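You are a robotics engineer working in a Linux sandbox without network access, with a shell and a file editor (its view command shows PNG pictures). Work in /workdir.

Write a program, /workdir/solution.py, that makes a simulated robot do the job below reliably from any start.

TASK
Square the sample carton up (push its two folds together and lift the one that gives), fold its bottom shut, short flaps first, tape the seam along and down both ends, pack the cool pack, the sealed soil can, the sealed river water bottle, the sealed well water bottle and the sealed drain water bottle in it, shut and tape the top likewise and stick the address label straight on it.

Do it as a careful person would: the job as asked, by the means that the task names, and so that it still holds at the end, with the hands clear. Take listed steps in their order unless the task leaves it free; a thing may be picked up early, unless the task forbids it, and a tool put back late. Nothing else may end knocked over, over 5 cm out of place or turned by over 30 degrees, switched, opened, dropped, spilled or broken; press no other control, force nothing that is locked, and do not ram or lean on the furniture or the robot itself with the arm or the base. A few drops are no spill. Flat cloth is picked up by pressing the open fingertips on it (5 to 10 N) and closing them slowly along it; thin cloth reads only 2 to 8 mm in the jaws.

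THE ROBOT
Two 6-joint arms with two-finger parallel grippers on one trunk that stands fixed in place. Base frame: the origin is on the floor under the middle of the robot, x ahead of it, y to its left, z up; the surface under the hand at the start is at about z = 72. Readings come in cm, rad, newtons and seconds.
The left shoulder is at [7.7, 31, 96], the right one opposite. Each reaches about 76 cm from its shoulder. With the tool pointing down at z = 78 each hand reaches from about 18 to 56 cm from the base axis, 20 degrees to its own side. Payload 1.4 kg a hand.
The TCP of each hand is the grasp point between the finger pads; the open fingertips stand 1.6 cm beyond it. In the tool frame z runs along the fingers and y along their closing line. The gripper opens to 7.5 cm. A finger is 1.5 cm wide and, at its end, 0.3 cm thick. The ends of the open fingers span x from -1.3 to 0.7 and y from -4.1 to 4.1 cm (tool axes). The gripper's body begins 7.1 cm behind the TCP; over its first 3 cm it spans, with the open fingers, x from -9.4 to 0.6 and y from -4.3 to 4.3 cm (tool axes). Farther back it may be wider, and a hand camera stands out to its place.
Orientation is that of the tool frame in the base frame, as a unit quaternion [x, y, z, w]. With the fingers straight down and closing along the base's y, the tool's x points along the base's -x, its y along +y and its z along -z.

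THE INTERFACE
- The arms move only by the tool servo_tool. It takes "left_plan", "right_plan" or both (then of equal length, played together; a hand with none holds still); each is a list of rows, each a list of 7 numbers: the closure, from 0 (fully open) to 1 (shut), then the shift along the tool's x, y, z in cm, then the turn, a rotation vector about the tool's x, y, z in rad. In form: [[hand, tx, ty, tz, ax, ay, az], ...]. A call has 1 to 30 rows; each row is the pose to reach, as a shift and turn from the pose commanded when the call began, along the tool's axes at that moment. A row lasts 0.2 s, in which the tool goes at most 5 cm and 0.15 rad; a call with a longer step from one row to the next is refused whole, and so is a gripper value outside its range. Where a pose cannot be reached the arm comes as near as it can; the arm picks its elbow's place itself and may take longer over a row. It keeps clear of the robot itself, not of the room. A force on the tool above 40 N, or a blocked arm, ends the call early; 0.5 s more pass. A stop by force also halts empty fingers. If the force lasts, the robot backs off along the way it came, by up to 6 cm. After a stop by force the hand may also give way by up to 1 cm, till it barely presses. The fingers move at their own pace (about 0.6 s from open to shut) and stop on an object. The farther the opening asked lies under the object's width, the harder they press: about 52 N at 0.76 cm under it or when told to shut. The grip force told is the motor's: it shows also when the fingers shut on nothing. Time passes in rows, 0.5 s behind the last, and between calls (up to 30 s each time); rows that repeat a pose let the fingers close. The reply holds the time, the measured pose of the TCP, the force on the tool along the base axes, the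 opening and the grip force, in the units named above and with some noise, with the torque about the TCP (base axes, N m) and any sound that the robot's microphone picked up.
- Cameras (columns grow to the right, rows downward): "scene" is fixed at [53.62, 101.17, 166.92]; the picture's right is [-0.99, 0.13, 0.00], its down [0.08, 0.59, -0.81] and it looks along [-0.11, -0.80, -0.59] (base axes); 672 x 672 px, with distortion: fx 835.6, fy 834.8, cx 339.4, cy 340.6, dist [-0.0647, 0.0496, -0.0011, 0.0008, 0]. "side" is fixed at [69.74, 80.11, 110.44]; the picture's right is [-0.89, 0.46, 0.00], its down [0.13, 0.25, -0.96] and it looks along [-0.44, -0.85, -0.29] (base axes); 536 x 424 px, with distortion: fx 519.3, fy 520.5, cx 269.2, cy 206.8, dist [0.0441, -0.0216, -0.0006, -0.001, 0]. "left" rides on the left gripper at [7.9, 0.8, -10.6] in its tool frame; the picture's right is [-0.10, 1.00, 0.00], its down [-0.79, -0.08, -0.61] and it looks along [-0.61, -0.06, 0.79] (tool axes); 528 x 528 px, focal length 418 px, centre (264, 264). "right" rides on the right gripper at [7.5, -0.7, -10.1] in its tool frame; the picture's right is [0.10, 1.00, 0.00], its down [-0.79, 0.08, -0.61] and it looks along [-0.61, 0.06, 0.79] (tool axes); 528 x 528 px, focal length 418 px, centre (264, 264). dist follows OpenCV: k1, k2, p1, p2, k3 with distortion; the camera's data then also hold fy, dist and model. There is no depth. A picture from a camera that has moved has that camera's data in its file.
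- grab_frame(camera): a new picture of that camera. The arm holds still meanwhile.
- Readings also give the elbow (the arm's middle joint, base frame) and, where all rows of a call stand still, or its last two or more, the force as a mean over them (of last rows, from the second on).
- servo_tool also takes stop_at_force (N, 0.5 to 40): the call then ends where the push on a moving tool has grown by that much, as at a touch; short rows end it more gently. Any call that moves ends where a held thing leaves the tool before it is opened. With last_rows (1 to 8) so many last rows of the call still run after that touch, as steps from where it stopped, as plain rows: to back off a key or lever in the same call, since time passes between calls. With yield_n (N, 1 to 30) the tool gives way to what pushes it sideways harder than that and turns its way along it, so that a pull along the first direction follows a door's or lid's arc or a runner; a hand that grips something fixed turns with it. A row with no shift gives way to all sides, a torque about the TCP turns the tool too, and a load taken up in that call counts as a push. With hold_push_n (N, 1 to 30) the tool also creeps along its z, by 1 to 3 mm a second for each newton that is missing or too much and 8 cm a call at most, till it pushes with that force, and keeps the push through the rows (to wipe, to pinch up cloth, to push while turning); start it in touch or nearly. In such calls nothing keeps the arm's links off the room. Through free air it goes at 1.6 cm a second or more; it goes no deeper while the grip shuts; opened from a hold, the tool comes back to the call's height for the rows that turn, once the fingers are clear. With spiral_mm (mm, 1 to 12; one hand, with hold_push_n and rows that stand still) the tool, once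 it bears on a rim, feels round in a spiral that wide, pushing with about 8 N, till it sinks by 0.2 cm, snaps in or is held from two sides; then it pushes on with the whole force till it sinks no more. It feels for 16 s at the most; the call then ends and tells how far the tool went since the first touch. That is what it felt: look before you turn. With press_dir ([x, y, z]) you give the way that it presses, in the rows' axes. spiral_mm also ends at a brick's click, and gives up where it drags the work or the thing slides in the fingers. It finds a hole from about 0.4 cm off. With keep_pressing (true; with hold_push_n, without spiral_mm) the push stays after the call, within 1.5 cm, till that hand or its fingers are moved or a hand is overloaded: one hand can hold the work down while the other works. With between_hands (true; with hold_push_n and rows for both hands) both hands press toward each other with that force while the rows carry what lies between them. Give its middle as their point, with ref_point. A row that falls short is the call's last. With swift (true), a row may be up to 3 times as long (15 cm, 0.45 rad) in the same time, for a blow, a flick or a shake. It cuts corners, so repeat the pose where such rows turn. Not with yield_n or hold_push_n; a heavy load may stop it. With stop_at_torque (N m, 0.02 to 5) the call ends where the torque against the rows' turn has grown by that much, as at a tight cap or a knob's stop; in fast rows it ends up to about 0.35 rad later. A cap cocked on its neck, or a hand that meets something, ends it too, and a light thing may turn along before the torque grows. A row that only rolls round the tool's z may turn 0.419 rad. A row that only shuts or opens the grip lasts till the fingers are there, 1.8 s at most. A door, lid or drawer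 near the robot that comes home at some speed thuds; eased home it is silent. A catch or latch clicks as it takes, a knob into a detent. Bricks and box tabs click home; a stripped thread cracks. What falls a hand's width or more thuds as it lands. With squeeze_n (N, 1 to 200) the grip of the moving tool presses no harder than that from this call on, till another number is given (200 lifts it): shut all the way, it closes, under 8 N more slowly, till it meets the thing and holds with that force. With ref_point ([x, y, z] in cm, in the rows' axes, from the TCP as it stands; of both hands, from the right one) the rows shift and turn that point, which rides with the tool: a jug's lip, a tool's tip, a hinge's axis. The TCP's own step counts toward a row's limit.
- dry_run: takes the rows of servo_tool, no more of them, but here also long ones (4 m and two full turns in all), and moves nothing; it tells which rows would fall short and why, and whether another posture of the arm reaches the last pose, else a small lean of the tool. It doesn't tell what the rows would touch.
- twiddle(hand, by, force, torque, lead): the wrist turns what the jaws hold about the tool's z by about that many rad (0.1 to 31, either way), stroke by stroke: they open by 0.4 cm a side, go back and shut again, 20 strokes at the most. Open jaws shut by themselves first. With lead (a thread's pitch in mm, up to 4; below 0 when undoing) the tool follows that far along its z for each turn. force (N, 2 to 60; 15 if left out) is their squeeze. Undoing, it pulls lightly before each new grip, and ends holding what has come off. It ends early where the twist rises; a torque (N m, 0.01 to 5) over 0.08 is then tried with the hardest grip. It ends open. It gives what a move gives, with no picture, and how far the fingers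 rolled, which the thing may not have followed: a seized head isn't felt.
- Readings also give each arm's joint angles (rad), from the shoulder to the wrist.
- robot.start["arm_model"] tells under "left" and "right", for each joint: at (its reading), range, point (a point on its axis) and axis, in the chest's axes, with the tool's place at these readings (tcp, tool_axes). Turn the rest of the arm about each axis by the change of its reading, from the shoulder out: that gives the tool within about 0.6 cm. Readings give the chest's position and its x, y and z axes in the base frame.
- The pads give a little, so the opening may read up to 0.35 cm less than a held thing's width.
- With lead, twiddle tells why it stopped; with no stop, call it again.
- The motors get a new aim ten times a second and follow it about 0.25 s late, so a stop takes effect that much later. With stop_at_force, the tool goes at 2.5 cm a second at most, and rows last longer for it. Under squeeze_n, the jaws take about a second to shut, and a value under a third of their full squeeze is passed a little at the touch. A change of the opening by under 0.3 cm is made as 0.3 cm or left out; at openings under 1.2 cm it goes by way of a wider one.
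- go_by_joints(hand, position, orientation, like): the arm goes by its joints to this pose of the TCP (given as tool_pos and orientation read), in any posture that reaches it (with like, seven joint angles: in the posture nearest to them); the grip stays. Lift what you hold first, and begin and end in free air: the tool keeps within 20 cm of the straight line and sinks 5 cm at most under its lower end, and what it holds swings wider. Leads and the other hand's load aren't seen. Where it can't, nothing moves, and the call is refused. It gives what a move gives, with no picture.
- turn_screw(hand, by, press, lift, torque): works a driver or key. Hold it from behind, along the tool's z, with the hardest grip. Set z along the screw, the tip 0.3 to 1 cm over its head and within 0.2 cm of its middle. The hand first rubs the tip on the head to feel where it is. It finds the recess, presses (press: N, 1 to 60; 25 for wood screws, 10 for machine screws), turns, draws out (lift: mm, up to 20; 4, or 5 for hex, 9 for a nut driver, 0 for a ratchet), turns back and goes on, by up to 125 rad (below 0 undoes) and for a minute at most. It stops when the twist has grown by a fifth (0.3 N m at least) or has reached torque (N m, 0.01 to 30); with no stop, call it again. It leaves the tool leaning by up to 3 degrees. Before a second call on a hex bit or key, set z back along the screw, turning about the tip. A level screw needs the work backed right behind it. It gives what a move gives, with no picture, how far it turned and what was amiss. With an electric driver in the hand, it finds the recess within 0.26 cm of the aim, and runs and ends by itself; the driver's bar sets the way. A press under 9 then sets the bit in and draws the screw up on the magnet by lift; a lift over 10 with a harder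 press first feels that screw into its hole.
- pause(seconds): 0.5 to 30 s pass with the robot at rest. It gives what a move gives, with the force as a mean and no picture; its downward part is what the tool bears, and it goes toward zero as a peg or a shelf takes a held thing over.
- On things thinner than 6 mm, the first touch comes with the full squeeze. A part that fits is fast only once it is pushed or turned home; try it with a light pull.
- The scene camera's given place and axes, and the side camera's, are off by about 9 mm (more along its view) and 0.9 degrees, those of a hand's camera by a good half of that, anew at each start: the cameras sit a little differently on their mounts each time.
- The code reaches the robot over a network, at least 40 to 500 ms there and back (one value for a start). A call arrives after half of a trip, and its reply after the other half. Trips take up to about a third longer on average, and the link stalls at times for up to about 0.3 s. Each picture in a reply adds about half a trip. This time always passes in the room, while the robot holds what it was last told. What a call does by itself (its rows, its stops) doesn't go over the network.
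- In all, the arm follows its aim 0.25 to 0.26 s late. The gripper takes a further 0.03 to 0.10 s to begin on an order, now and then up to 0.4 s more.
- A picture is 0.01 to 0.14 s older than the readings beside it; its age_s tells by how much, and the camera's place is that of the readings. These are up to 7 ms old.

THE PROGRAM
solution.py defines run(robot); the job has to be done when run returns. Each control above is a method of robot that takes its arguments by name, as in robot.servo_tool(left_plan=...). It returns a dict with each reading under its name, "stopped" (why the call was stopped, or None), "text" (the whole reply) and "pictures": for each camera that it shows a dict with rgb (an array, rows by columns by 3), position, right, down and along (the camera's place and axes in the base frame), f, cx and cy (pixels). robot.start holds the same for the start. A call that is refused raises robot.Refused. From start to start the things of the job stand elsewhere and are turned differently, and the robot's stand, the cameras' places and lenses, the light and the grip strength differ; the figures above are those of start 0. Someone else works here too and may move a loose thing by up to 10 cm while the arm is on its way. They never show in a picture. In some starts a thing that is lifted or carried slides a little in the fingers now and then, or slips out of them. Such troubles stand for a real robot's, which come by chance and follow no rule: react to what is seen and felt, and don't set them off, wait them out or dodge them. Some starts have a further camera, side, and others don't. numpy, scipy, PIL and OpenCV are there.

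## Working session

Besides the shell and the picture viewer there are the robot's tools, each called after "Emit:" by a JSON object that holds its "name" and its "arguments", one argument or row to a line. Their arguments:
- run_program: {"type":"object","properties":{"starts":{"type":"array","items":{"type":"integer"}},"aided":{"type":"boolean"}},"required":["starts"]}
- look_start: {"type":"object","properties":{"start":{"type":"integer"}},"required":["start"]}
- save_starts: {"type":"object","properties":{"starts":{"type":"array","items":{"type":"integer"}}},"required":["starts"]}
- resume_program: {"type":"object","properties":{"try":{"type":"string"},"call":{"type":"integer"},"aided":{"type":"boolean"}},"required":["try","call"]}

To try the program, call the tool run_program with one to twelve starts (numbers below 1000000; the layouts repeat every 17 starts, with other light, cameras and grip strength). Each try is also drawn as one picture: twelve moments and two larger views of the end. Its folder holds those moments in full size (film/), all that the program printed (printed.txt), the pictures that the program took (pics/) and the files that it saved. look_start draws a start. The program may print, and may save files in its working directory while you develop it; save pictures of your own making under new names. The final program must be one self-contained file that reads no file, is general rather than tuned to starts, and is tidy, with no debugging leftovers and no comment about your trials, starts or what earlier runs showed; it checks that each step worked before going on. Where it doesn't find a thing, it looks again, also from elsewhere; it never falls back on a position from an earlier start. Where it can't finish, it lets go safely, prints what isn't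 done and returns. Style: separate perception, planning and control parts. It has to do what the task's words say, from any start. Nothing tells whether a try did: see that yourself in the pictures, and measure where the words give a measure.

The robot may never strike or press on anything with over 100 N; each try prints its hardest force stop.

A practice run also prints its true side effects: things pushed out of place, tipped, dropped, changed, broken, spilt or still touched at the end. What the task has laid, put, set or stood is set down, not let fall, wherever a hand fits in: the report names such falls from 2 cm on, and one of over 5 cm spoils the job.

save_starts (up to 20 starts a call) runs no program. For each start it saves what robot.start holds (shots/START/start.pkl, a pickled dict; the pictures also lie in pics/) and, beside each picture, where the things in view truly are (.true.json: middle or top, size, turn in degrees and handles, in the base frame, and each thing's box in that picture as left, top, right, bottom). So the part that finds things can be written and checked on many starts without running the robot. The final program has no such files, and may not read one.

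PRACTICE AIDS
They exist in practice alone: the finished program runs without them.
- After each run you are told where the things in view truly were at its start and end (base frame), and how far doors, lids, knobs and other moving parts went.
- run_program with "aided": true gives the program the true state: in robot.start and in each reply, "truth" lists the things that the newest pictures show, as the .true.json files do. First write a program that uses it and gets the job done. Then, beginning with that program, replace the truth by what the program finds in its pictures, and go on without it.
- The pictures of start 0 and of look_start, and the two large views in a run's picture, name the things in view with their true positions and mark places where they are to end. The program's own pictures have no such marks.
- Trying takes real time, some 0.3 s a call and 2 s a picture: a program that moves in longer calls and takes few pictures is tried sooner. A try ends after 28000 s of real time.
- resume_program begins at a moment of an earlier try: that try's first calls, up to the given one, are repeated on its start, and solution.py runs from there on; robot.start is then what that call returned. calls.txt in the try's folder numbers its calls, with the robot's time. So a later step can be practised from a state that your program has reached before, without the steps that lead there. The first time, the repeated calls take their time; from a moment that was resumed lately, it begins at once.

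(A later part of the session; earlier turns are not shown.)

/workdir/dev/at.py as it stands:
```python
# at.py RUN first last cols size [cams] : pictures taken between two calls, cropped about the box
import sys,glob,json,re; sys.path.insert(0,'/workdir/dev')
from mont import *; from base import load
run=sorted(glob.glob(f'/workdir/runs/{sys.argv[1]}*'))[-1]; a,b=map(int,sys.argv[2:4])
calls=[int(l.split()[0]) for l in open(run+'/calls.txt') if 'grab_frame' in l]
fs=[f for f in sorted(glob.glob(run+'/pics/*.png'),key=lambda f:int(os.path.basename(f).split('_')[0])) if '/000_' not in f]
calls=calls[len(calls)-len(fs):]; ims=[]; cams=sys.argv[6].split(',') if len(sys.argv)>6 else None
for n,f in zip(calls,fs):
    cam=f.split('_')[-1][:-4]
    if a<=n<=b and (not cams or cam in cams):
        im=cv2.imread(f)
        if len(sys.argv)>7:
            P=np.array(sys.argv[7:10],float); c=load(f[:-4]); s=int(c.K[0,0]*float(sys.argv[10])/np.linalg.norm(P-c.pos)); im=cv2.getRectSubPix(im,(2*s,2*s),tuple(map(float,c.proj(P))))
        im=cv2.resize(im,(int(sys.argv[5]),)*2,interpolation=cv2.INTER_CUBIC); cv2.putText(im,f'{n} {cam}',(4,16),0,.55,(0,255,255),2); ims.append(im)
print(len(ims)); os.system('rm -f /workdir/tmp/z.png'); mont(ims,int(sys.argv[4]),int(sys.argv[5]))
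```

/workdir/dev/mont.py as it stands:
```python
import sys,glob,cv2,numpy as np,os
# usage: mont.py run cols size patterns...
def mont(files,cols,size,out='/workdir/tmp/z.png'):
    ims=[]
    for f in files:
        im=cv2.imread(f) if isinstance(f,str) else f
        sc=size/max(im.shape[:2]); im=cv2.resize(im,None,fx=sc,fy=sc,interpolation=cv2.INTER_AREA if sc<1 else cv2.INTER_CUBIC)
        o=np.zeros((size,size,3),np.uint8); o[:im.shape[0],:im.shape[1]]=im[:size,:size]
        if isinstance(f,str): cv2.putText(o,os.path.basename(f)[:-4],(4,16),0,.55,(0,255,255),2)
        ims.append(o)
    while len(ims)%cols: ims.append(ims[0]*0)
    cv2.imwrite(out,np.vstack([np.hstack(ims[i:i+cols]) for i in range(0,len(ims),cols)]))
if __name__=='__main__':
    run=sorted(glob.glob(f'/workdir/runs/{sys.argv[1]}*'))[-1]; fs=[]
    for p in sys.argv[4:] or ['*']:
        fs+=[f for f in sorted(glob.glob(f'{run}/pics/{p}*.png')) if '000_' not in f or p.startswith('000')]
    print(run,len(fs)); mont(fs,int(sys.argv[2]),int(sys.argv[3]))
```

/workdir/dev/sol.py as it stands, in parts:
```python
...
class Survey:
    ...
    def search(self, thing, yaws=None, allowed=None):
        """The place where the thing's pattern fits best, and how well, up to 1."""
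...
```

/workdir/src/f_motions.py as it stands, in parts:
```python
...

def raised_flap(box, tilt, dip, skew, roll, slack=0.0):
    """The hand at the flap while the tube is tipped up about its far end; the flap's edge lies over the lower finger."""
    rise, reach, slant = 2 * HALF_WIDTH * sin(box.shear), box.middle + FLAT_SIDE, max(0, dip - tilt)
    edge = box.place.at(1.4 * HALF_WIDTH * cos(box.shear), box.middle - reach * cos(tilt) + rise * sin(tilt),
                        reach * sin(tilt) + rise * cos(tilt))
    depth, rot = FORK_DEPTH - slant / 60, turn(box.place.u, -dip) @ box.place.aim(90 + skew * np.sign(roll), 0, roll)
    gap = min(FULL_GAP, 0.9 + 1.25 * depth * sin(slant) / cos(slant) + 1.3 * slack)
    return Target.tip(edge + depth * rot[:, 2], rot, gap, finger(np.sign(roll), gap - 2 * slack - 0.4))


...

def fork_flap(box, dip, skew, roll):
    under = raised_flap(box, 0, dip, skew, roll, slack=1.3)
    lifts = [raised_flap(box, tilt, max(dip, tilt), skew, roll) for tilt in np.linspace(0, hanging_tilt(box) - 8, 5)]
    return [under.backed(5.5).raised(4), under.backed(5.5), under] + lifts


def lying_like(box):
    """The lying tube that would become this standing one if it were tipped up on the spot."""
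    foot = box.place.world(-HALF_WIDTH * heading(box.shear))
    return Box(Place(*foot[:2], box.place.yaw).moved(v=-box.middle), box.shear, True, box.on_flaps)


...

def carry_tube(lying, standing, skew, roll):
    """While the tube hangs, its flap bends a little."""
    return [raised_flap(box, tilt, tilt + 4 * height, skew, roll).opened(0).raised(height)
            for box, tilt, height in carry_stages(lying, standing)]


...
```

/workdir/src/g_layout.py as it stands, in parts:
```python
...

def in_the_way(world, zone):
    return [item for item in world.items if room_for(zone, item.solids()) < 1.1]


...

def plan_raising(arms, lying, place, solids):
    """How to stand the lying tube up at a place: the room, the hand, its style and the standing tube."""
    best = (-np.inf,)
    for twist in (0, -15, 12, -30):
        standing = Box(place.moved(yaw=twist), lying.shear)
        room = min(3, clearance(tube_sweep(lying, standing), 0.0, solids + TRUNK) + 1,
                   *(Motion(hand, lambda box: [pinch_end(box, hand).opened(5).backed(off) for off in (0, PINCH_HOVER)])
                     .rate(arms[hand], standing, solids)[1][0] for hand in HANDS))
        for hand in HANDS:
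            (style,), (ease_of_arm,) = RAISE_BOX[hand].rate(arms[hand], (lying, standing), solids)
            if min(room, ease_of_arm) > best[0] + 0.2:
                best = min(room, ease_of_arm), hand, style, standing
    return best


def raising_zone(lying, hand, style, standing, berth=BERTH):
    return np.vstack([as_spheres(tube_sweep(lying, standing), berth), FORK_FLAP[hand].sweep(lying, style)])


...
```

View /workdir/tmp/z.png

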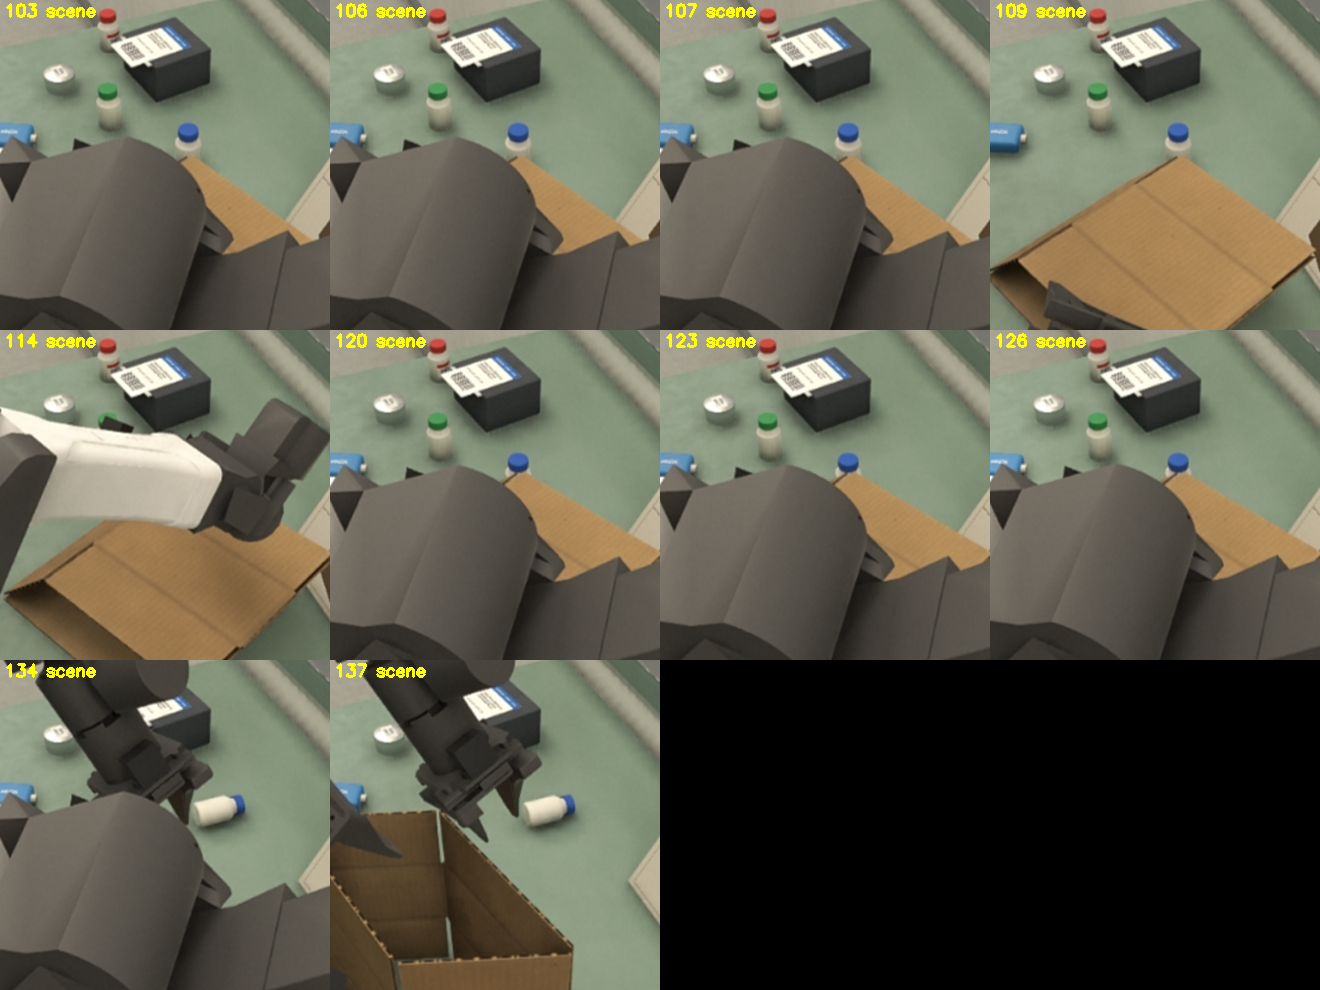

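```bash
cd /workdir; grep -n "def \|^class \|^[A-Z_]* = " src/f_motions.py | cut -c1-170; python3 - <<'EOF'
import re
s=open('/workdir/src/f_motions.py').read()
for name in ('raised_flap','fork_flap','carry_tube','lying_like'):
    m=re.search(r'^def '+name+r'\(.*?(?=^\S)',s[s.index('def '+name):].replace('def '+name,'def '+name,1)+'\nX',re.S|re.M) 
    i=s.index('def '+name+'('); j=s.index('\n\n\n',i); print(s[i:j]+'\n')
s=open('/workdir/src/g_layout.py').read()
for name in ('plan_raising','raising_zone'):
    i=s.index('def '+name+'('); j=s.index('\n\n\n',i); print(s[i:j]+'\n')
EOF
```

```text
3:HOME = Place()
4:PAD = np.array([0.0, 0.0, 0.8])          # between the pads, near the fingertips
7:class Motion:
13:    def __init__(self, hand, way, *choices, awkward=lambda *style: False):
17:    def rate(self, arm, subject, solids, frames=(HOME,), work=(), **conditions):
33:    def sweep(self, subject, style):
39:def swept_by(arm, way, held=NO_SPHERES):
47:def finger(side, gap):
54:def stop_fold(flat, dip, head):
59:def fold_arc(flat, angle, radius):
63:def prising(flat, angle, rot):
70:def lift_fold(flat, dip, head):
76:STOP_FOLD = Motion(LEFT, stop_fold, (46, 52, 60), (15, 0, 30, 42, -20, -35), awkward=lambda dip, head: dip > 55)
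77:LIFT_FOLD = Motion(RIGHT, lift_fold, (46, 52, 60), (15, 0, 30, 42, 55, 68), awkward=lambda dip, head: max(dip, head) > 54)
81:FORK_DEPTH = 3.8
84:def raised_flap(box, tilt, dip, skew, roll, slack=0.0):
94:def hanging_tilt(box):
99:def fork_flap(box, dip, skew, roll):
105:def lying_like(box):
111:def carry_stages(lying, standing):
119:def carry_tube(lying, standing, skew, roll):
125:def raise_box(boxes, dip, skew, roll):
130:FORK_STYLES = (35, 42, 49), (0, 25, -25, 45), (90, -90)             # a steeper finger would push the flap away
131:FORK_FLAP = {hand: Motion(hand, fork_flap, *FORK_STYLES) for hand in HANDS}
132:RAISE_BOX = {hand: Motion(hand, raise_box, *FORK_STYLES) for hand in HANDS}
136:END = {LEFT: LEFT_END, RIGHT: RIGHT_END}
137:OUTWARD = {LEFT: -1, RIGHT: 1}
138:TUBE_SHEAR = 52                          # about where the squared tube comes to rest when it is let go
139:PINCH_HOVER = 5.5
142:def pinch_end(box, hand):
149:def in_fork(box, angle):
156:def leave_fork(box):
160:def hold_square(hand):
161:    def way(box):
168:def on_short_flap(box, hand, angle, head, roll, radius=6.2):
175:def fold_short(hand):
179:def back_wall(hand):
180:    def way(box, head, dip, roll):
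188:HOLD_SQUARE = {hand: Motion(hand, hold_square(hand)) for hand in HANDS}
189:FOLD_SHORT = {hand: Motion(hand, fold_short(hand), (0, 20, 40, 55, 70), (0, 30, -30, 60, -60)) for hand in HANDS}
190:BACK_WALL = {hand: Motion(hand, back_wall(hand), (0, 25, 50, 70), (28, 40, 55), (0, 60, -60)) for hand in HANDS}
192:SKI = np.array([-4.95, 0, -1.2])         # the middle of the fingers' slanted edge
195:def ski(box, head, lean):
201:def on_long_flap(box, side, angle, dip=10, inward=2.5):
208:def long_folds(box):
216:def roll_long(side):
221:def over_long_flap(box, side, angle, head, dip):
232:def shut_long(side):
237:SKI_ON = Motion(RIGHT, ski, (0, 180), (0, 8, 15))
238:ROLL_LONG = {side: Motion(LEFT, roll_long(side), (12, 20, 28, 38, 48)) for side in (FAR_SIDE, NEAR_SIDE)}
239:SHUT_LONG = {LEFT: Motion(LEFT, shut_long(FAR_SIDE), (0,), (55, 48, 40)),
243:def reach_in(box):
249:REACH_IN = Motion(RIGHT, reach_in)
253:GUN_GRIP = Target([-5.2, -1.7, -0.6], aim(0, 75, 180), 4.4)         # in the gun's frame
257:def handle_hold(rot):
265:GUN_HOLDS = [hold for dip, rolls in ((90, (0,)), (75, (0, 180)), (60, (0,))) for head in (0, 180) for roll in rolls
269:TAPE_DOWN = 4.7
271:END_U = HALF_LENGTH + BOARD / 2
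272:ROLLER_U = END_U + ROLLER_RADIUS
273:HANDOVER_U = 3.5                         # from here on the tape holds the flaps
276:def in_hand(grip, points):
280:HELD_ROLLER = in_hand(GUN_GRIP, ROLLER)
281:HELD_GUN = Load(4.0, in_hand(GUN_GRIP, 2.5 * X), np.c_[in_hand(GUN_GRIP, GUN_SPHERES[:, :3]), GUN_SPHERES[:, 3]])
284:def on_gun(place, hold):
288:def roller_at(box, u, height, force=ZERO, lean=None):
297:def tape_seam(box):
303:def taping_spheres(arm, box):
308:def pin_down(box, u, head, dip, roll):
312:TAPE_SEAM = Motion(RIGHT, tape_seam)
313:PIN_DOWN = Motion(LEFT, pin_down, (-4.5, -6, -7.5), (-50, -35, -20), (35, 26), (-40, 0, -80))
318:SWING = (-4.0, 11.85), (0.0, 17.7), (1.2, 12.35)                    # the fingertips' way, as (v, height)
321:def after_swing(place):
325:def pivot(place, hand, v, height, head, dip, roll):
331:def turn_over(hand):
336:def swing_of(box):
341:TURN_OVER = {hand: Motion(hand, turn_over(hand), (0, 20, 35, 50, 65), (22, 30, 45, 55), (0, 30, 60, 90, -60))
346:LABEL_FREE = 9.8                         # how far the label reaches beyond the fingertips
347:LABEL_V = 3.5                            # its place beside the seam
350:def on_label(along, point, dip, skew, roll):
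354:def peel_label(feeder, dip, skew, roll):
360:def laying_label(box, angle, skew, roll):
366:def lay_label(box, skew, roll):
371:def label_load(skew, roll):
377:def dab_label(box, head, dip, roll):
381:LABEL_HOLDS = list(itertools.product((0, 15, -15, 30, -30), (-90, 90)))
382:DAB_LABEL = Motion(RIGHT, dab_label, (135, 110, 160, 85), (62, 72, 50), (0, 45, -45))
def raised_flap(box, tilt, dip, skew, roll, slack=0.0):
    """The hand at the flap while the tube is tipped up about its far end; the flap's edge lies over the lower finger."""
    rise, reach, slant = 2 * HALF_WIDTH * sin(box.shear), box.middle + FLAT_SIDE, max(0, dip - tilt)
    edge = box.place.at(1.4 * HALF_WIDTH * cos(box.shear), box.middle - reach * cos(tilt) + rise * sin(tilt),
                        reach * sin(tilt) + rise * cos(tilt))
    depth, rot = FORK_DEPTH - slant / 60, turn(box.place.u, -dip) @ box.place.aim(90 + skew * np.sign(roll), 0, roll)
    gap = min(FULL_GAP, 0.9 + 1.25 * depth * sin(slant) / cos(slant) + 1.3 * slack)
    return Target.tip(edge + depth * rot[:, 2], rot, gap, finger(np.sign(roll), gap - 2 * slack - 0.4))

def fork_flap(box, dip, skew, roll):
    under = raised_flap(box, 0, dip, skew, roll, slack=1.3)
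    lifts = [raised_flap(box, tilt, max(dip, tilt), skew, roll) for tilt in np.linspace(0, hanging_tilt(box) - 8, 5)]
    return [under.backed(5.5).raised(4), under.backed(5.5), under] + lifts

def carry_tube(lying, standing, skew, roll):
    """While the tube hangs, its flap bends a little."""
    return [raised_flap(box, tilt, tilt + 4 * height, skew, roll).opened(0).raised(height)
            for box, tilt, height in carry_stages(lying, standing)]

def lying_like(box):
    """The lying tube that would become this standing one if it were tipped up on the spot."""
    foot = box.place.world(-HALF_WIDTH * heading(box.shear))
    return Box(Place(*foot[:2], box.place.yaw).moved(v=-box.middle), box.shear, True, box.on_flaps)

def plan_raising(arms, lying, place, solids):
    """How to stand the lying tube up at a place: the room, the hand, its style and the standing tube."""
    best = (-np.inf,)
    for twist in (0, -15, 12, -30):
        standing = Box(place.moved(yaw=twist), lying.shear)
        room = min(3, clearance(tube_sweep(lying, standing), 0.0, solids + TRUNK) + 1,
                   *(Motion(hand, lambda box: [pinch_end(box, hand).opened(5).backed(off) for off in (0, PINCH_HOVER)])
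                     .rate(arms[hand], standing, solids)[1][0] for hand in HANDS))
        for hand in HANDS:
            (style,), (ease_of_arm,) = RAISE_BOX[hand].rate(arms[hand], (lying, standing), solids)
            if min(room, ease_of_arm) > best[0] + 0.2:
                best = min(room, ease_of_arm), hand, style, standing
    return best

def raising_zone(lying, hand, style, standing, berth=BERTH):
    return np.vstack([as_spheres(tube_sweep(lying, standing), berth), FORK_FLAP[hand].sweep(lying, style)])
```

```bash
cd /workdir; for s in 41 42 48 51 37 43 36 38 56; do echo "--- $s"; awk '/== checkpoint .* 3 square/{f=1; print prev} /   box/{prev=$0} f&&/raise_by_flap|T \[|Setback|   box/{print} /== checkpoint .* (3|4) stand/{exit}' runs/132_start$s/log.txt | head -8 | cut -c1-150; done
```

```text
--- 41
   box  [ 39.5   3.2 -69.2  49.9   0.    0.6   0.7  -0.6] err [-0.3  0.   0.8  0.9  0.   0.6  0.7 -0.6] (np.float64(0.8247863247863247), 2)
#111 raise_by_flap:2751 R 44,0,97 e-0.1,0.1,-0.2 a0 g0.9 
   T [41.5, 5.5, 72.2] yaw -65 tilt 0 | Bw=133 Lw=47 Rw=47
#112 raise_by_flap:2751 R 47,1,98 e-0.1,0.1,-0.0 a0 g0.9 
#113 raise_by_flap:2752 R 47,1,98 e-0.1,0.1,-0.0 a0 g0.0 
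Setback while trying to stand it up: the flap is not in the fingers
   box  [ 41.1   5.7 -63.9  47.3  -0.1   1.8   2.   -0.1] err [-0.4  0.2  1.1  0.1 -0.1  1.8  2.  -0.1] (np.float64(0.94), 2)
#128 raise_by_flap:2751 L 48,-1,95 e-0.3,0.1,-0.5 a1 g1.2 
--- 42
   box  [ 35.7  -2.8 -72.2  47.5   0.5   1.   -0.5   0.7] err [-1.4  0.7  0.8  0.7  0.5  1.  -0.5  0.7] (np.float64(0.8492307692307692), 2)
#140 raise_by_flap:2751 R 40,-7,96 e-0.1,0.2,2.1 a4 g1.0 
   T [42.5, 0.7, 81.3] yaw -73 tilt 44 | Bb=6 Bw=143 Lw=37 Rb=-3 Rw=37
#141 raise_by_flap:2751 R 43,-6,97 e-0.5,0.5,2.2 a4 g1.0 
   T [44.4, 1.3, 81.9] yaw -78 tilt 48 | Bb=4 Bw=139 Lw=41 Rb=-1 Rw=41
#142 raise_by_flap:2752 R 43,-6,97 e-0.3,0.4,2.0 a3 g0.0 
   T [44.6, 1.2, 82.0] yaw -78 tilt 48 | Bb=2
Setback while trying to stand it up: the flap is not in the fingers
--- 48
   box  [  44.4   -9.4 -110.9   47.8    1.4   -0.2   -1.     0.2] err [-0.9  0.   0.1 -0.5  1.4 -0.2 -1.   0.2] (np.float64(0.8114754098360656), 2)
#103 raise_by_flap:2751 R 44,-19,95 e-0.4,0.0,0.8 a2 g1.1 
   T [49.0, -12.5, 78.9] yaw -96 tilt 31 | Bw=126 Lw=54 Rw=54
#104 raise_by_flap:2751 R 47,-20,97 e-0.5,0.1,1.4 a3 g0.8 STOP stopped in row 5 (right hand): the held thing left the tool; the commanded pose is now 
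   T [50.1, -12.1, 81.1] yaw -95 tilt 40 | Bb=2 Bw=128 Lw=52 Rw=52
Setback while trying to stand it up: stopped in row 5 (right hand): the held thing left the tool; the commanded pose is now the measured one
   T [50.0, -12.3, 80.6] yaw -93 tilt 38 |
   T [45.3, -15.6, 72.2] yaw -84 tilt 0 | Bw=138 Rw=42
--- 51
   box  [ 37.9  -5.2 -71.8  53.5  -0.9   3.4   1.9  -1.1] err [-0.  -0.2 -0.8  3.  -0.9  3.4  1.9 -1.1] (np.float64(0.7429245283018868), 2)
#192 raise_by_flap:2751 R 43,-8,97 e-0.2,0.2,1.8 a3 g1.0 
   T [43.8, 0.2, 81.7] yaw -74 tilt 46 | Bb=3 Bw=142 Lw=38 Rw=38
#193 raise_by_flap:2751 R 46,-7,98 e-0.5,0.2,2.4 a3 g1.0 
   T [45.2, 0.2, 82.4] yaw -77 tilt 51 | Bb=1 Bw=138 Lw=42 Rw=42
#194 raise_by_flap:2752 R 46,-7,98 e-0.4,0.2,2.2 a3 g0.0 
   T [45.5, 0.1, 82.7] yaw -78 tilt 52 | Bw=136 Lw=44 Rw=44
Setback while trying to stand it up: the flap is not in the fingers
--- 37
   box  [  45.9    8.  -115.2   68.9   -1.9   -0.2    3.9   -1.9] err [ 1.5  0.1 -1.2 -4.4 -1.9 -0.2  3.9 -1.9] (np.float64(0.7441860465116279), 2)
#163 raise_by_flap:2751 R 49,4,98 e-0.1,0.2,0.1 a1 g1.8 
   T [50.2, 10.1, 80.3] yaw -132 tilt 39 | Bw=118 Lw=62 Rw=62
#164 raise_by_flap:2751 R 53,2,99 e0.0,-0.0,0.2 a1 g1.0 
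   T [50.9, 9.9, 82.2] yaw -133 tilt 50 |
#165 raise_by_flap:2752 R 53,2,99 e0.1,-0.1,0.4 a1 g0.3 
   T [51.1, 9.3, 82.8] yaw -126 tilt 51 | Bb=4 Bw=124 Lw=56 Rw=56
#166 raise_by_flap:2756 R 35,-19,97 e1.3,0.5,0.9 a4 g0.3 
--- 43
   box  [  48.1    0.6 -104.8   49.6    1.1    2.1    0.9    0.3] err [-0.9 -0.6 -0.8  0.3  1.1  2.1  0.9  0.3] (np.float64(0.9159420289855073), 2)
#103 raise_by_flap:2751 R 50,-8,96 e0.0,-0.1,-0.2 a1 g0.9 
   T [54.4, -1.2, 78.7] yaw -98 tilt 31 | Bw=125 Lw=55 Rw=55
#104 raise_by_flap:2751 R 53,-8,97 e0.0,0.0,0.1 a0 g0.9 
   T [55.3, -1.4, 80.0] yaw -98 tilt 38 |
#105 raise_by_flap:2752 R 53,-8,97 e0.2,-0.3,0.2 a1 g0.3 
   T [55.6, -0.1, 80.5] yaw -103 tilt 40 | Bb=-6 Bw=130 Lw=50 Rw=50
#106 raise_by_flap:2756 R 40,-15,96 e0.3,-0.3,0.5 a2 g0.3 
--- 36
   box  [  46.    -9.5 -105.4   45.3    0.6    6.     0.9    0.4] err [ 0.1  0.1 -0.4 -0.4  0.6  6.   0.9  0.4] (np.float64(0.9456869009584664), 2)
#176 raise_by_flap:2751 R 46,-20,95 e-0.4,-0.4,0.8 a2 g1.2 
   T [48.2, -13.1, 79.8] yaw -91 tilt 37 |
#177 raise_by_flap:2751 R 50,-21,97 e-0.1,0.1,0.6 a1 g0.9 
   T [49.5, -12.2, 82.0] yaw -95 tilt 49 | Bw=142 Lw=38 Rw=38
#178 raise_by_flap:2752 R 50,-21,97 e-0.4,-0.2,0.7 a3 g0.3 
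   T [49.5, -12.1, 82.5] yaw -100 tilt 51 | Bb=2 Lb=4
#179 raise_by_flap:2756 R 39,-17,97 e-0.3,-0.5,1.1 a1 g0.3 
--- 38
   box  [  46.8   -2.7 -110.2   47.7    1.2    0.1    0.3    2.2] err [-0.8  1.2  0.8  0.7  1.2  0.1  0.3  2.2] (np.float64(0.9158878504672897), 2)
#178 raise_by_flap:2751 R 48,-11,96 e-0.1,-0.1,0.2 a0 g0.8 
   T [50.4, -5.6, 79.9] yaw -99 tilt 33 | Bb=-2 Bw=128 Lw=52 Rw=52
#179 raise_by_flap:2751 R 51,-12,97 e-0.1,-0.4,0.5 a1 g0.9 
   T [50.8, -6.1, 81.7] yaw -97 tilt 41 |
#180 raise_by_flap:2752 R 51,-12,97 e-0.1,-0.5,0.5 a1 g0.3 
   T [50.9, -4.7, 82.8] yaw -102 tilt 46 | Bw=132 Lw=48 Rw=48
#181 raise_by_flap:2756 R 37,-19,96 e-0.1,-0.6,0.8 a1 g0.3 
--- 56
   box  [ 40.9   1.6 -78.3  48.3   1.9   2.5   2.5  -0. ] err [ 0.3  0.4 -1.3  0.3  1.9  2.5  2.5 -0. ] (np.float64(0.7682291666666666), 2)
#156 raise_by_flap:2751 R 44,-3,96 e-0.3,-0.0,2.8 a2 g3.3 
   T [45.6, 3.3, 82.8] yaw -89 tilt 49 | Bb=17 Bt=-3 Bw=135 Lw=45 Rb=-10 Rw=45
#157 raise_by_flap:2751 R 48,-2,97 e-0.1,0.0,3.2 a3 g3.3 
   T [47.0, 3.0, 84.3] yaw -91 tilt 56 | Bt=-5 Bw=126 Lw=54 Rb=-8 Rw=54
#158 raise_by_flap:2752 R 48,-2,97 e-0.1,0.0,3.2 a3 g3.3 
#159 raise_by_flap:2756 R 35,-16,97 e0.0,0.2,0.8 a1 g3.2 
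   T [42.8, -9.5, 85.7] yaw -123 tilt 66 | Bb=7 Bt=-1 Bw=148 Lw=32 Rb=-4 Rw=32
```

```bash
cd /workdir; sed -n 1,254p src/b_things.py | grep -v "^$" | cut -c1-170 | sed -n 1,215p
```

```text
# =====================================================================================================
# Models of the things
# =====================================================================================================
# Classes of pixels. HIDDEN is whatever the robot covers or the picture doesn't hold.
PLAIN, TABLE, CARD, RED, GREEN, BLUE, AZURE, DARK, PALE, HIDDEN = range(10)
SEEN, DULL = frozenset(range(HIDDEN)), frozenset((PLAIN, DARK))
CORNERS = grid(*[(-1, 1)] * 3)
def cuboid(us, vs, heights):
    return grid(us, vs, heights)
def drum(u, v, radius, heights):
    rim = radius * heading(np.arange(0, 360, 22.5)) + [u, v, 0]
    return np.vstack([rim + height * Z for height in heights])
def patch(us, vs, height, step=2.0):
    return grid(*(np.linspace(*span, 1 + math.ceil(np.ptp(span) / step)) for span in (us, vs)), [height])
def ring(u, v, radii, height):
    return np.vstack([radius * heading(np.arange(0, 360, 45) + 22.5 * i) + [u, v, height]
                      for i, radius in enumerate(radii)])
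def border(us, vs, height, step=3.0):
    return np.vstack([patch(us, (v, v), height, step) for v in vs] + [patch((u, u), vs, height, step) for u in us])
class Thing:
    """A rigid thing on the table.
    pattern: groups of (points, the classes seen there), by which it is searched for.
    outlines: (convex pieces, their classes, the classes beside them), by which it is measured.
    blocks: (u range, v range, heights, rounding) that it fills.
    period: the turn that brings it onto itself; 0 if it is round.
    """
    def __init__(self, name, pattern, outlines, blocks, period):
        self.name, self.pattern, self.outlines, self.blocks, self.period = name, pattern, outlines, blocks, period
        self.radius = max(math.hypot(np.abs(us).max(), np.abs(vs).max()) + extra for us, vs, _, extra in blocks)
        self.place = None
    def solids(self, place=None):
        return [Solid.on(place or self.place, *block) for block in self.blocks]
class Item(Thing):
    """A thing to pack; the fingertips take it `grip_height` over its foot, where it is `width` wide."""
    def __init__(self, name, pattern, outlines, block, period, width, grip_height, weight):
        super().__init__(name, pattern, outlines, [block], period)
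        self.width, self.grip_height, self.weight = width, grip_height, weight
        self.height, self.reach = block[2][1], max(0, block[0][1] - width / 2)
def make_bottle(name, colour):
    pattern = [(ring(0, 0, (0.5, 1.0), 7.2), {colour}), (ring(0, 0, (2.9, 3.4), 7.2), SEEN - {colour})]
    outlines = [([drum(0, 0, 1.53, (6.15, 7.6))], {colour}, SEEN - {colour, DARK})]
    return Item(name, pattern, outlines, ((0, 0), (0, 0), (0, 7.6), 1.95), 0, 3.0, 6.1, 0.8)
def make_can():
    pattern = [(ring(0, 0, (0.8, 1.5, 2.1), 3.2), {PALE}), (ring(0, 0, (4.0, 4.6), 3.2), {TABLE})]
    outlines = [([drum(0, 0, 2.7, (3.2,))], {PALE}, SEEN - {PALE})]
    return Item('soil can', pattern, outlines, ((0, 0), (0, 0), (0, 3.2), 2.7), 0, 5.4, 1.0, 1.0)
def make_cool_pack():
    pattern = [(patch((-4, 4), (-1.9, 1.9), 2.4, 1.3), {AZURE}),
               (border((-6.2, 6.2), (-3.9, 3.9), 2.0), SEEN - {AZURE})]
    outlines = [([cuboid((-4.7, 4.7), (-2.3, 2.3), (0, 2.4)), cuboid((-4.9, 4.9), (-2.6, 2.6), (0.5, 1.9))],
                 {AZURE}, {TABLE})]
    return Item('cool pack', pattern, outlines, ((-5.8, 5.8), (-2.6, 2.6), (0, 2.4), 0), 180, 5.2, 0.8, 1.3)
class Table:
    """The table top. A wall with a sill stands behind it, and other furniture may stand at its sides."""
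    def __init__(self, place, half):
        self.place, self.half = place, half
    def inset(self, points):
        """How far points lie within the top's edges."""
        return (self.half - np.abs(self.place.local(points)[..., :2])).min(-1)
    def surroundings(self):
        depth, width = self.half
        return [Solid.on(self.place, (depth + 3, depth + 60), (-200, 200), (-70, 150)),
                Solid.on(self.place, (min(depth, 63 - depth) - 1, depth + 9), (-200, 200), (6, 15))] + [
            Solid.on(self.place, (8 - depth, depth + 3), (side * (width + 9), side * (width + 90)), (-70, 14))
            for side in (-1, 1)]
class Leaflet(Thing):
    """The instruction card; it faces along -v and leans back."""
    WIDTH, FOOT, HEIGHT, LEAN = 21.0, 9.65, 26.5, 30
    def __init__(self):
        def face(us, height):
            v = height * sin(self.LEAN) / cos(self.LEAN) - self.FOOT
            return patch(us, (v, v), height, 4.0)
        across = -self.WIDTH, self.WIDTH
        pattern = [(face((-19, 19), height), {PALE, CARD, PLAIN}) for height in (2.0, 10.0, 20.0)] + [
            (patch((-19, 19), (-11.5, -11.5), 0.0, 4.0), {TABLE}),
            (np.vstack([patch((u, u), (-10, 2), 0.0, 3.0) for u in (-23, 23)]), {TABLE})]
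        pieces = [np.vstack([face(across, height)[[0, -1]] for height in (0, self.HEIGHT)]),
                  cuboid(across, (-self.FOOT, self.FOOT), (0.2,))]
        super().__init__('leaflet', pattern, [(pieces, {PALE, PLAIN}, {TABLE})],
                         [(across, (-self.FOOT, self.FOOT), (0, 0.4), 0), (across, (2, 7), (0, 19), 0)], 360)
    def solids(self, place=None):
        place, slope = place or self.place, self.HEIGHT / cos(self.LEAN) / 2
        rot = place.rot @ spin(0, math.radians(-self.LEAN))
        face = Solid(place.at(0, -self.FOOT) + rot @ [0, 0.3, slope], [self.WIDTH, 0.3, slope], rot)
        return super().solids(place) + [face]
LABEL_HEIGHT, LABEL_LENGTH = 7.5, 11.4
def make_feeder():
    """The feeder, placed by its label: the label's free end points along -v."""
    pattern = [(patch((-3, 3), (-5, 3), LABEL_HEIGHT), {PALE}),
               (patch((-3, 3), (4.7, 4.7), LABEL_HEIGHT), {BLUE, AZURE}),
               (np.vstack([patch((u, u), (0, 7), LABEL_HEIGHT) for u in (-4.9, 4.9)]), DULL),
               (patch((-3, 3), (7.2, 7.2), LABEL_HEIGHT), DULL)]
    outlines = [([cuboid((-3.8, 3.8), (-5.7, 5.7), (LABEL_HEIGHT,))], {PALE, BLUE, AZURE}, DULL | {TABLE})]
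    return Thing('address label', pattern, outlines, [((-6, 6), (-3.3, 8.5), (0, 7.5), 0)], 360)
GUN_MID = 2.9                                                       # height of the lying gun's middle plane
ROLLER, ROLL = np.array([14.15, -5.05, 0.0]), np.array([3.3, 0.9, 0.0])
ROLLER_RADIUS = 1.2
GUN_SPHERES = np.array(
    [[u, -1.7, 0, 1.9] for u in (-14, -11, -8, -5)]
    + [[*(ROLL + 3.2 * heading(angle) + side * Z), 2.3] for angle in range(0, 360, 45) for side in (-1, 1)]
    + [[u, v, side, 1.5] for u, v in (ROLLER[:2], (12.8, -3.2), (10.5, -3)) for side in (-1.6, 1.6)])
def make_gun():
    """The tape gun on its side; u runs from the handle to the head."""
    pattern = [(ring(*ROLL[:2], (1.5, 3.0), 5.3), {RED}), (ring(*ROLL[:2], (4.5, 4.7), 5.3), {CARD}),
               (patch((-14, -4.5), (-1.7, -1.7), 4.2, 1.0), {RED}), (ring(*ROLLER[:2], (0.5,), 5.0), DULL),
               (np.vstack([ring(*ROLLER[:2], (2.6,), 4.0)[[0, 6, 7]], ring(*ROLL[:2], (7.0,), 4.0)[1:4]]), {TABLE})]
    outlines = [([drum(*ROLL[:2], 3.75, (5.3,))], {RED}, {CARD}),
                ([cuboid((-15.2, -3.5), (-2.7, -0.7), (1.5, 4.3))], {RED}, {TABLE}),
                ([drum(*ROLL[:2], 5.35, (0.5, 5.3))], {CARD}, {TABLE}),
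                ([drum(*ROLLER[:2], ROLLER_RADIUS, (0.4, 5.4))], DULL, {TABLE, PALE})]
    blocks = [((-15.4, -2), (-2.8, -0.6), (0, 4.5), 0), ((3.3, 3.3), (0.9, 0.9), (0, 5.8), 5.35),
              ((8, 15.4), (-6.3, -1.5), (0, 5.6), 0)]
    return Thing('tape gun', pattern, outlines, blocks, 360)
HALF_LENGTH, HALF_WIDTH, BOARD = 11.7, 8.18, 0.36                   # of the walls' middle planes
FLAP, LONG_HINGE, SHORT_HINGE = 8.05, 5.07, 4.7                     # hinges: from the walls' middle
FLAT_ENDS, FLAT_SIDE = (-11.55, 27.6), LONG_HINGE + FLAP
def make_flat_carton():
    """The flat carton, placed by its lower long wall: folds at u = FLAT_ENDS, bottom flaps along -v."""
    inner = (FLAT_ENDS[0] + 1.5, FLAT_ENDS[1] - 1.5), (1.5 - FLAT_SIDE, FLAT_SIDE - 1.5)
    outer = (FLAT_ENDS[0] - 1.5, FLAT_ENDS[1] + 1.5), (-1.5 - FLAT_SIDE, FLAT_SIDE + 1.5)
    pattern = [(border(*inner, 1.0, 4.0), {CARD}), (border(*outer, 0.5, 4.0), SEEN - {CARD})]
    pieces = [cuboid(FLAT_ENDS, (-LONG_HINGE, LONG_HINGE), (0, 0.7)),
              cuboid((-11.3, 11.3), (-FLAT_SIDE, FLAT_SIDE), (0, 0.36)),
              cuboid((4.7, 27.3), (-FLAT_SIDE, FLAT_SIDE), (0.9, 1.25)),
              cuboid((-11.3, 27.3), (-12.75, 12.75), (0.4, 0.8))]
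    blocks = [(FLAT_ENDS, (-FLAT_SIDE, FLAT_SIDE), (0, 1.3), 0)]
    return Thing('carton', pattern, [(pieces, {CARD}, {TABLE, PLAIN, PALE})], blocks, 360)
RIGHT_END, FAR_SIDE, LEFT_END, NEAR_SIDE = SIDES = (0, 90, 180, 270)        # the walls, by the way they face
def panel(middle, along, normal, rise, low, high):
    """A sheet of board that reaches `along` to both sides and from low to high in the direction `rise`."""
    return Solid(middle + (low + high) / 2 * rise, [norm(along), BOARD / 2, (high - low) / 2],
                 np.array([unit(along), normal, rise]).T)
class Box:
    """The opened carton. It lies on a long wall, stands on its lower flaps or stands on its shut bottom."""
    name = 'carton'
    def __init__(self, place, shear, lying=False, on_flaps=True):
        self.place, self.shear, self.lying, self.on_flaps = place, shear, lying, on_flaps
        self.angles = dict.fromkeys(SIDES, 0.0)                     # of the upper flaps; 90 is shut
    @property
    def middle(self):
        """The height of the walls' middle."""
        return FLAT_SIDE if self.on_flaps else LONG_HINGE + BOARD / 2
    @property
    def top(self):
        """The height of the upper face when it is shut."""
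        return self.middle + LONG_HINGE + BOARD / 2
    @property
    def numbers(self):
        return np.array([*self.place.numbers, self.shear, *self.angles.values()])
    def like(self, numbers):
        box = Box(Place(*numbers[:3]), numbers[3], self.lying, self.on_flaps)
        box.angles = dict(zip(SIDES, numbers[4:]))
        return box
    def at(self, place=None, shear=None, angles=None):
        return self.like([*(place or self.place).numbers, shear or self.shear, *(angles or self.angles.values())])
    def sprung(self):
        """The shut box as it would be if one long flap or both had sprung up again."""
        return [self.at(angles=[87, far, 87, near]) for far, near in ((32, 90), (90, 38), (44, 44))]
    def upright(self):
        return Box(self.place, self.shear, on_flaps=False)
    def panels(self):
        """The walls, with the lower flaps, and the upper flaps."""
        a, b, panels = HALF_LENGTH * X, HALF_WIDTH * heading(self.shear), []
        for side, middle, along in zip(SIDES, (a, b, -a, -b), (b, -a, -b, a)):
            hinge, out, angle = LONG_HINGE if side % 180 else SHORT_HINGE, np.cross(unit(along), Z), self.angles[side]
            panels += [panel(middle, along, out, Z, -hinge - (FLAP if self.on_flaps else BOARD / 2), hinge),
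                       panel(middle + hinge * Z, along - 0.35 * unit(along), cos(angle) * out + sin(angle) * Z,
                             cos(angle) * Z - sin(angle) * out, 0, FLAP)]
        if not self.on_flaps:
            panels.append(panel(-LONG_HINGE * Z, a, Z, Y, -HALF_WIDTH, HALF_WIDTH))
        rot = self.place.rot @ spin(0, math.pi / 2 * self.lying)
        centre = self.place.origin + (rot @ b + BOARD / 2 * Z if self.lying else self.middle * Z)
        return [Solid(centre + rot @ solid.centre, solid.half, rot @ solid.rot) for solid in panels]
    def pieces(self):
        return [solid.centre + (CORNERS * solid.half) @ solid.rot.T for solid in self.panels()]
    def solids(self):
        corners = self.place.local(np.vstack(self.pieces()))
        return [Solid.on(self.place, *np.c_[corners.min(0), corners.max(0)])]
    def on_flap(self, side, angle, radius, along=0.0, proud=0.0):
        """A point on an upper flap at this angle, and the way that folds the flap further."""
        out = heading(self.place.yaw + side)
        half, hinge = (HALF_WIDTH, LONG_HINGE) if side % 180 else (HALF_LENGTH, SHORT_HINGE)
        push = -cos(angle) * out - sin(angle) * Z
        return (self.place.at(0, 0, self.middle + hinge) + half * out + along * np.cross(Z, out)
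                + radius * (cos(angle) * Z - sin(angle) * out) - proud * push), push
```

```bash
cd /workdir; python3 dev/at.py 132_start42 136 144 4 330; cp tmp/z.png tmp/z1.png; python3 dev/at.py 132_start51 188 196 4 330; cp tmp/z.png tmp/z2.png; python3 - <<'EOF'
import cv2,numpy as np
a=[cv2.imread(f'/workdir/tmp/z{i}.png') for i in (1,2)]
w=max(x.shape[1] for x in a); cv2.imwrite('/workdir/tmp/z.png',np.vstack([np.pad(x,((0,0),(0,w-x.shape[1]),(0,0))) for x in a]))
EOF
```

```text
4
4
```

View /workdir/tmp/z.png

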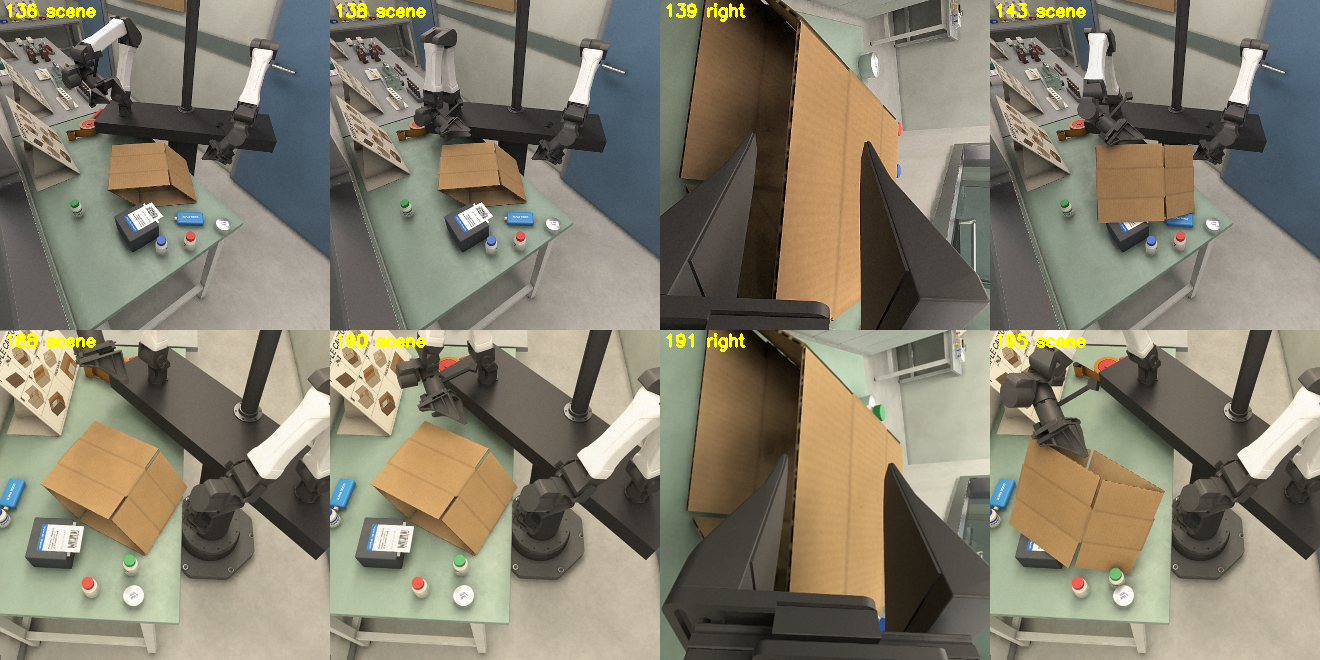

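```bash
cd /workdir; python3 dev/at.py 132_start42 143 143 1 640 scene 44 -3 88 22; cp tmp/z.png tmp/z1.png; python3 dev/at.py 132_start51 195 195 1 640 scene 46 -3 88 22; cp tmp/z.png tmp/z2.png; python3 - <<'EOF'
import cv2,numpy as np
a=[cv2.imread(f'/workdir/tmp/z{i}.png') for i in (1,2)]
cv2.imwrite('/workdir/tmp/z.png',np.hstack(a))
EOF
python3 - <<'EOF'
s=open('/workdir/src/f_motions.py').read()
for name in ('hanging_tilt','carry_stages','raise_box'):
    i=s.index('def '+name+'('); j=s.index('\n\n\n',i); print(s[i:j]+'\n')
s=open('/workdir/src/g_layout.py').read()
for name in ('tube_sweep','in_the_way'):
    i=s.index('def '+name+'('); j=s.index('\n\n\n',i); print(s[i:j]+'\n')
EOF
```

```text
1
1
def hanging_tilt(box):
    """The tilt at which the box hangs in balance from its flap."""
    return 56 if box.on_flaps else 45

def carry_stages(lying, standing):
    """The tube's places, tilts and heights while it is carried to where it shall stand, and set down leaning."""
    goal, hanging = lying_like(standing).place, hanging_tilt(lying)
    stages = (0, 0, -8, 0), (0.1, 1.5, -4, 1.5), (0.55, 1.5, 4, 1.5), (1, 0, 13, 1.4), (1, 0, 16, 0), (1, 0, 79 - hanging, 0)
    return [(lying.at(lying.place.toward(goal, share).moved(v=-back)), hanging + tilt, height)
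            for share, back, tilt, height in stages]

def raise_box(boxes, dip, skew, roll):
    """From the first of the boxes, which lies, to the second, which stands."""
    return fork_flap(boxes[0], dip, skew, roll) + carry_tube(*boxes, skew, roll)

def tube_sweep(lying, standing):
    """Points of the tube on its way from lying to standing."""
    corners = lying.place.local(np.vstack(lying.pieces())) - FLAT_SIDE * Y
    corners = np.vstack([corners, (corners[:, None] + corners[::5]).reshape(-1, 3)[::7] / 2])
    stages = [(lying, 0, 0), (lying, 24, 0)] + carry_stages(lying, standing)
    return np.vstack([box.place.world(corners @ spin(0, math.radians(tilt)) + FLAT_SIDE * Y)
                      for box, tilt, _ in stages + [(stages[-1][0], 90, 0)]])

def in_the_way(world, zone):
    return [item for item in world.items if room_for(zone, item.solids()) < 1.1]
```

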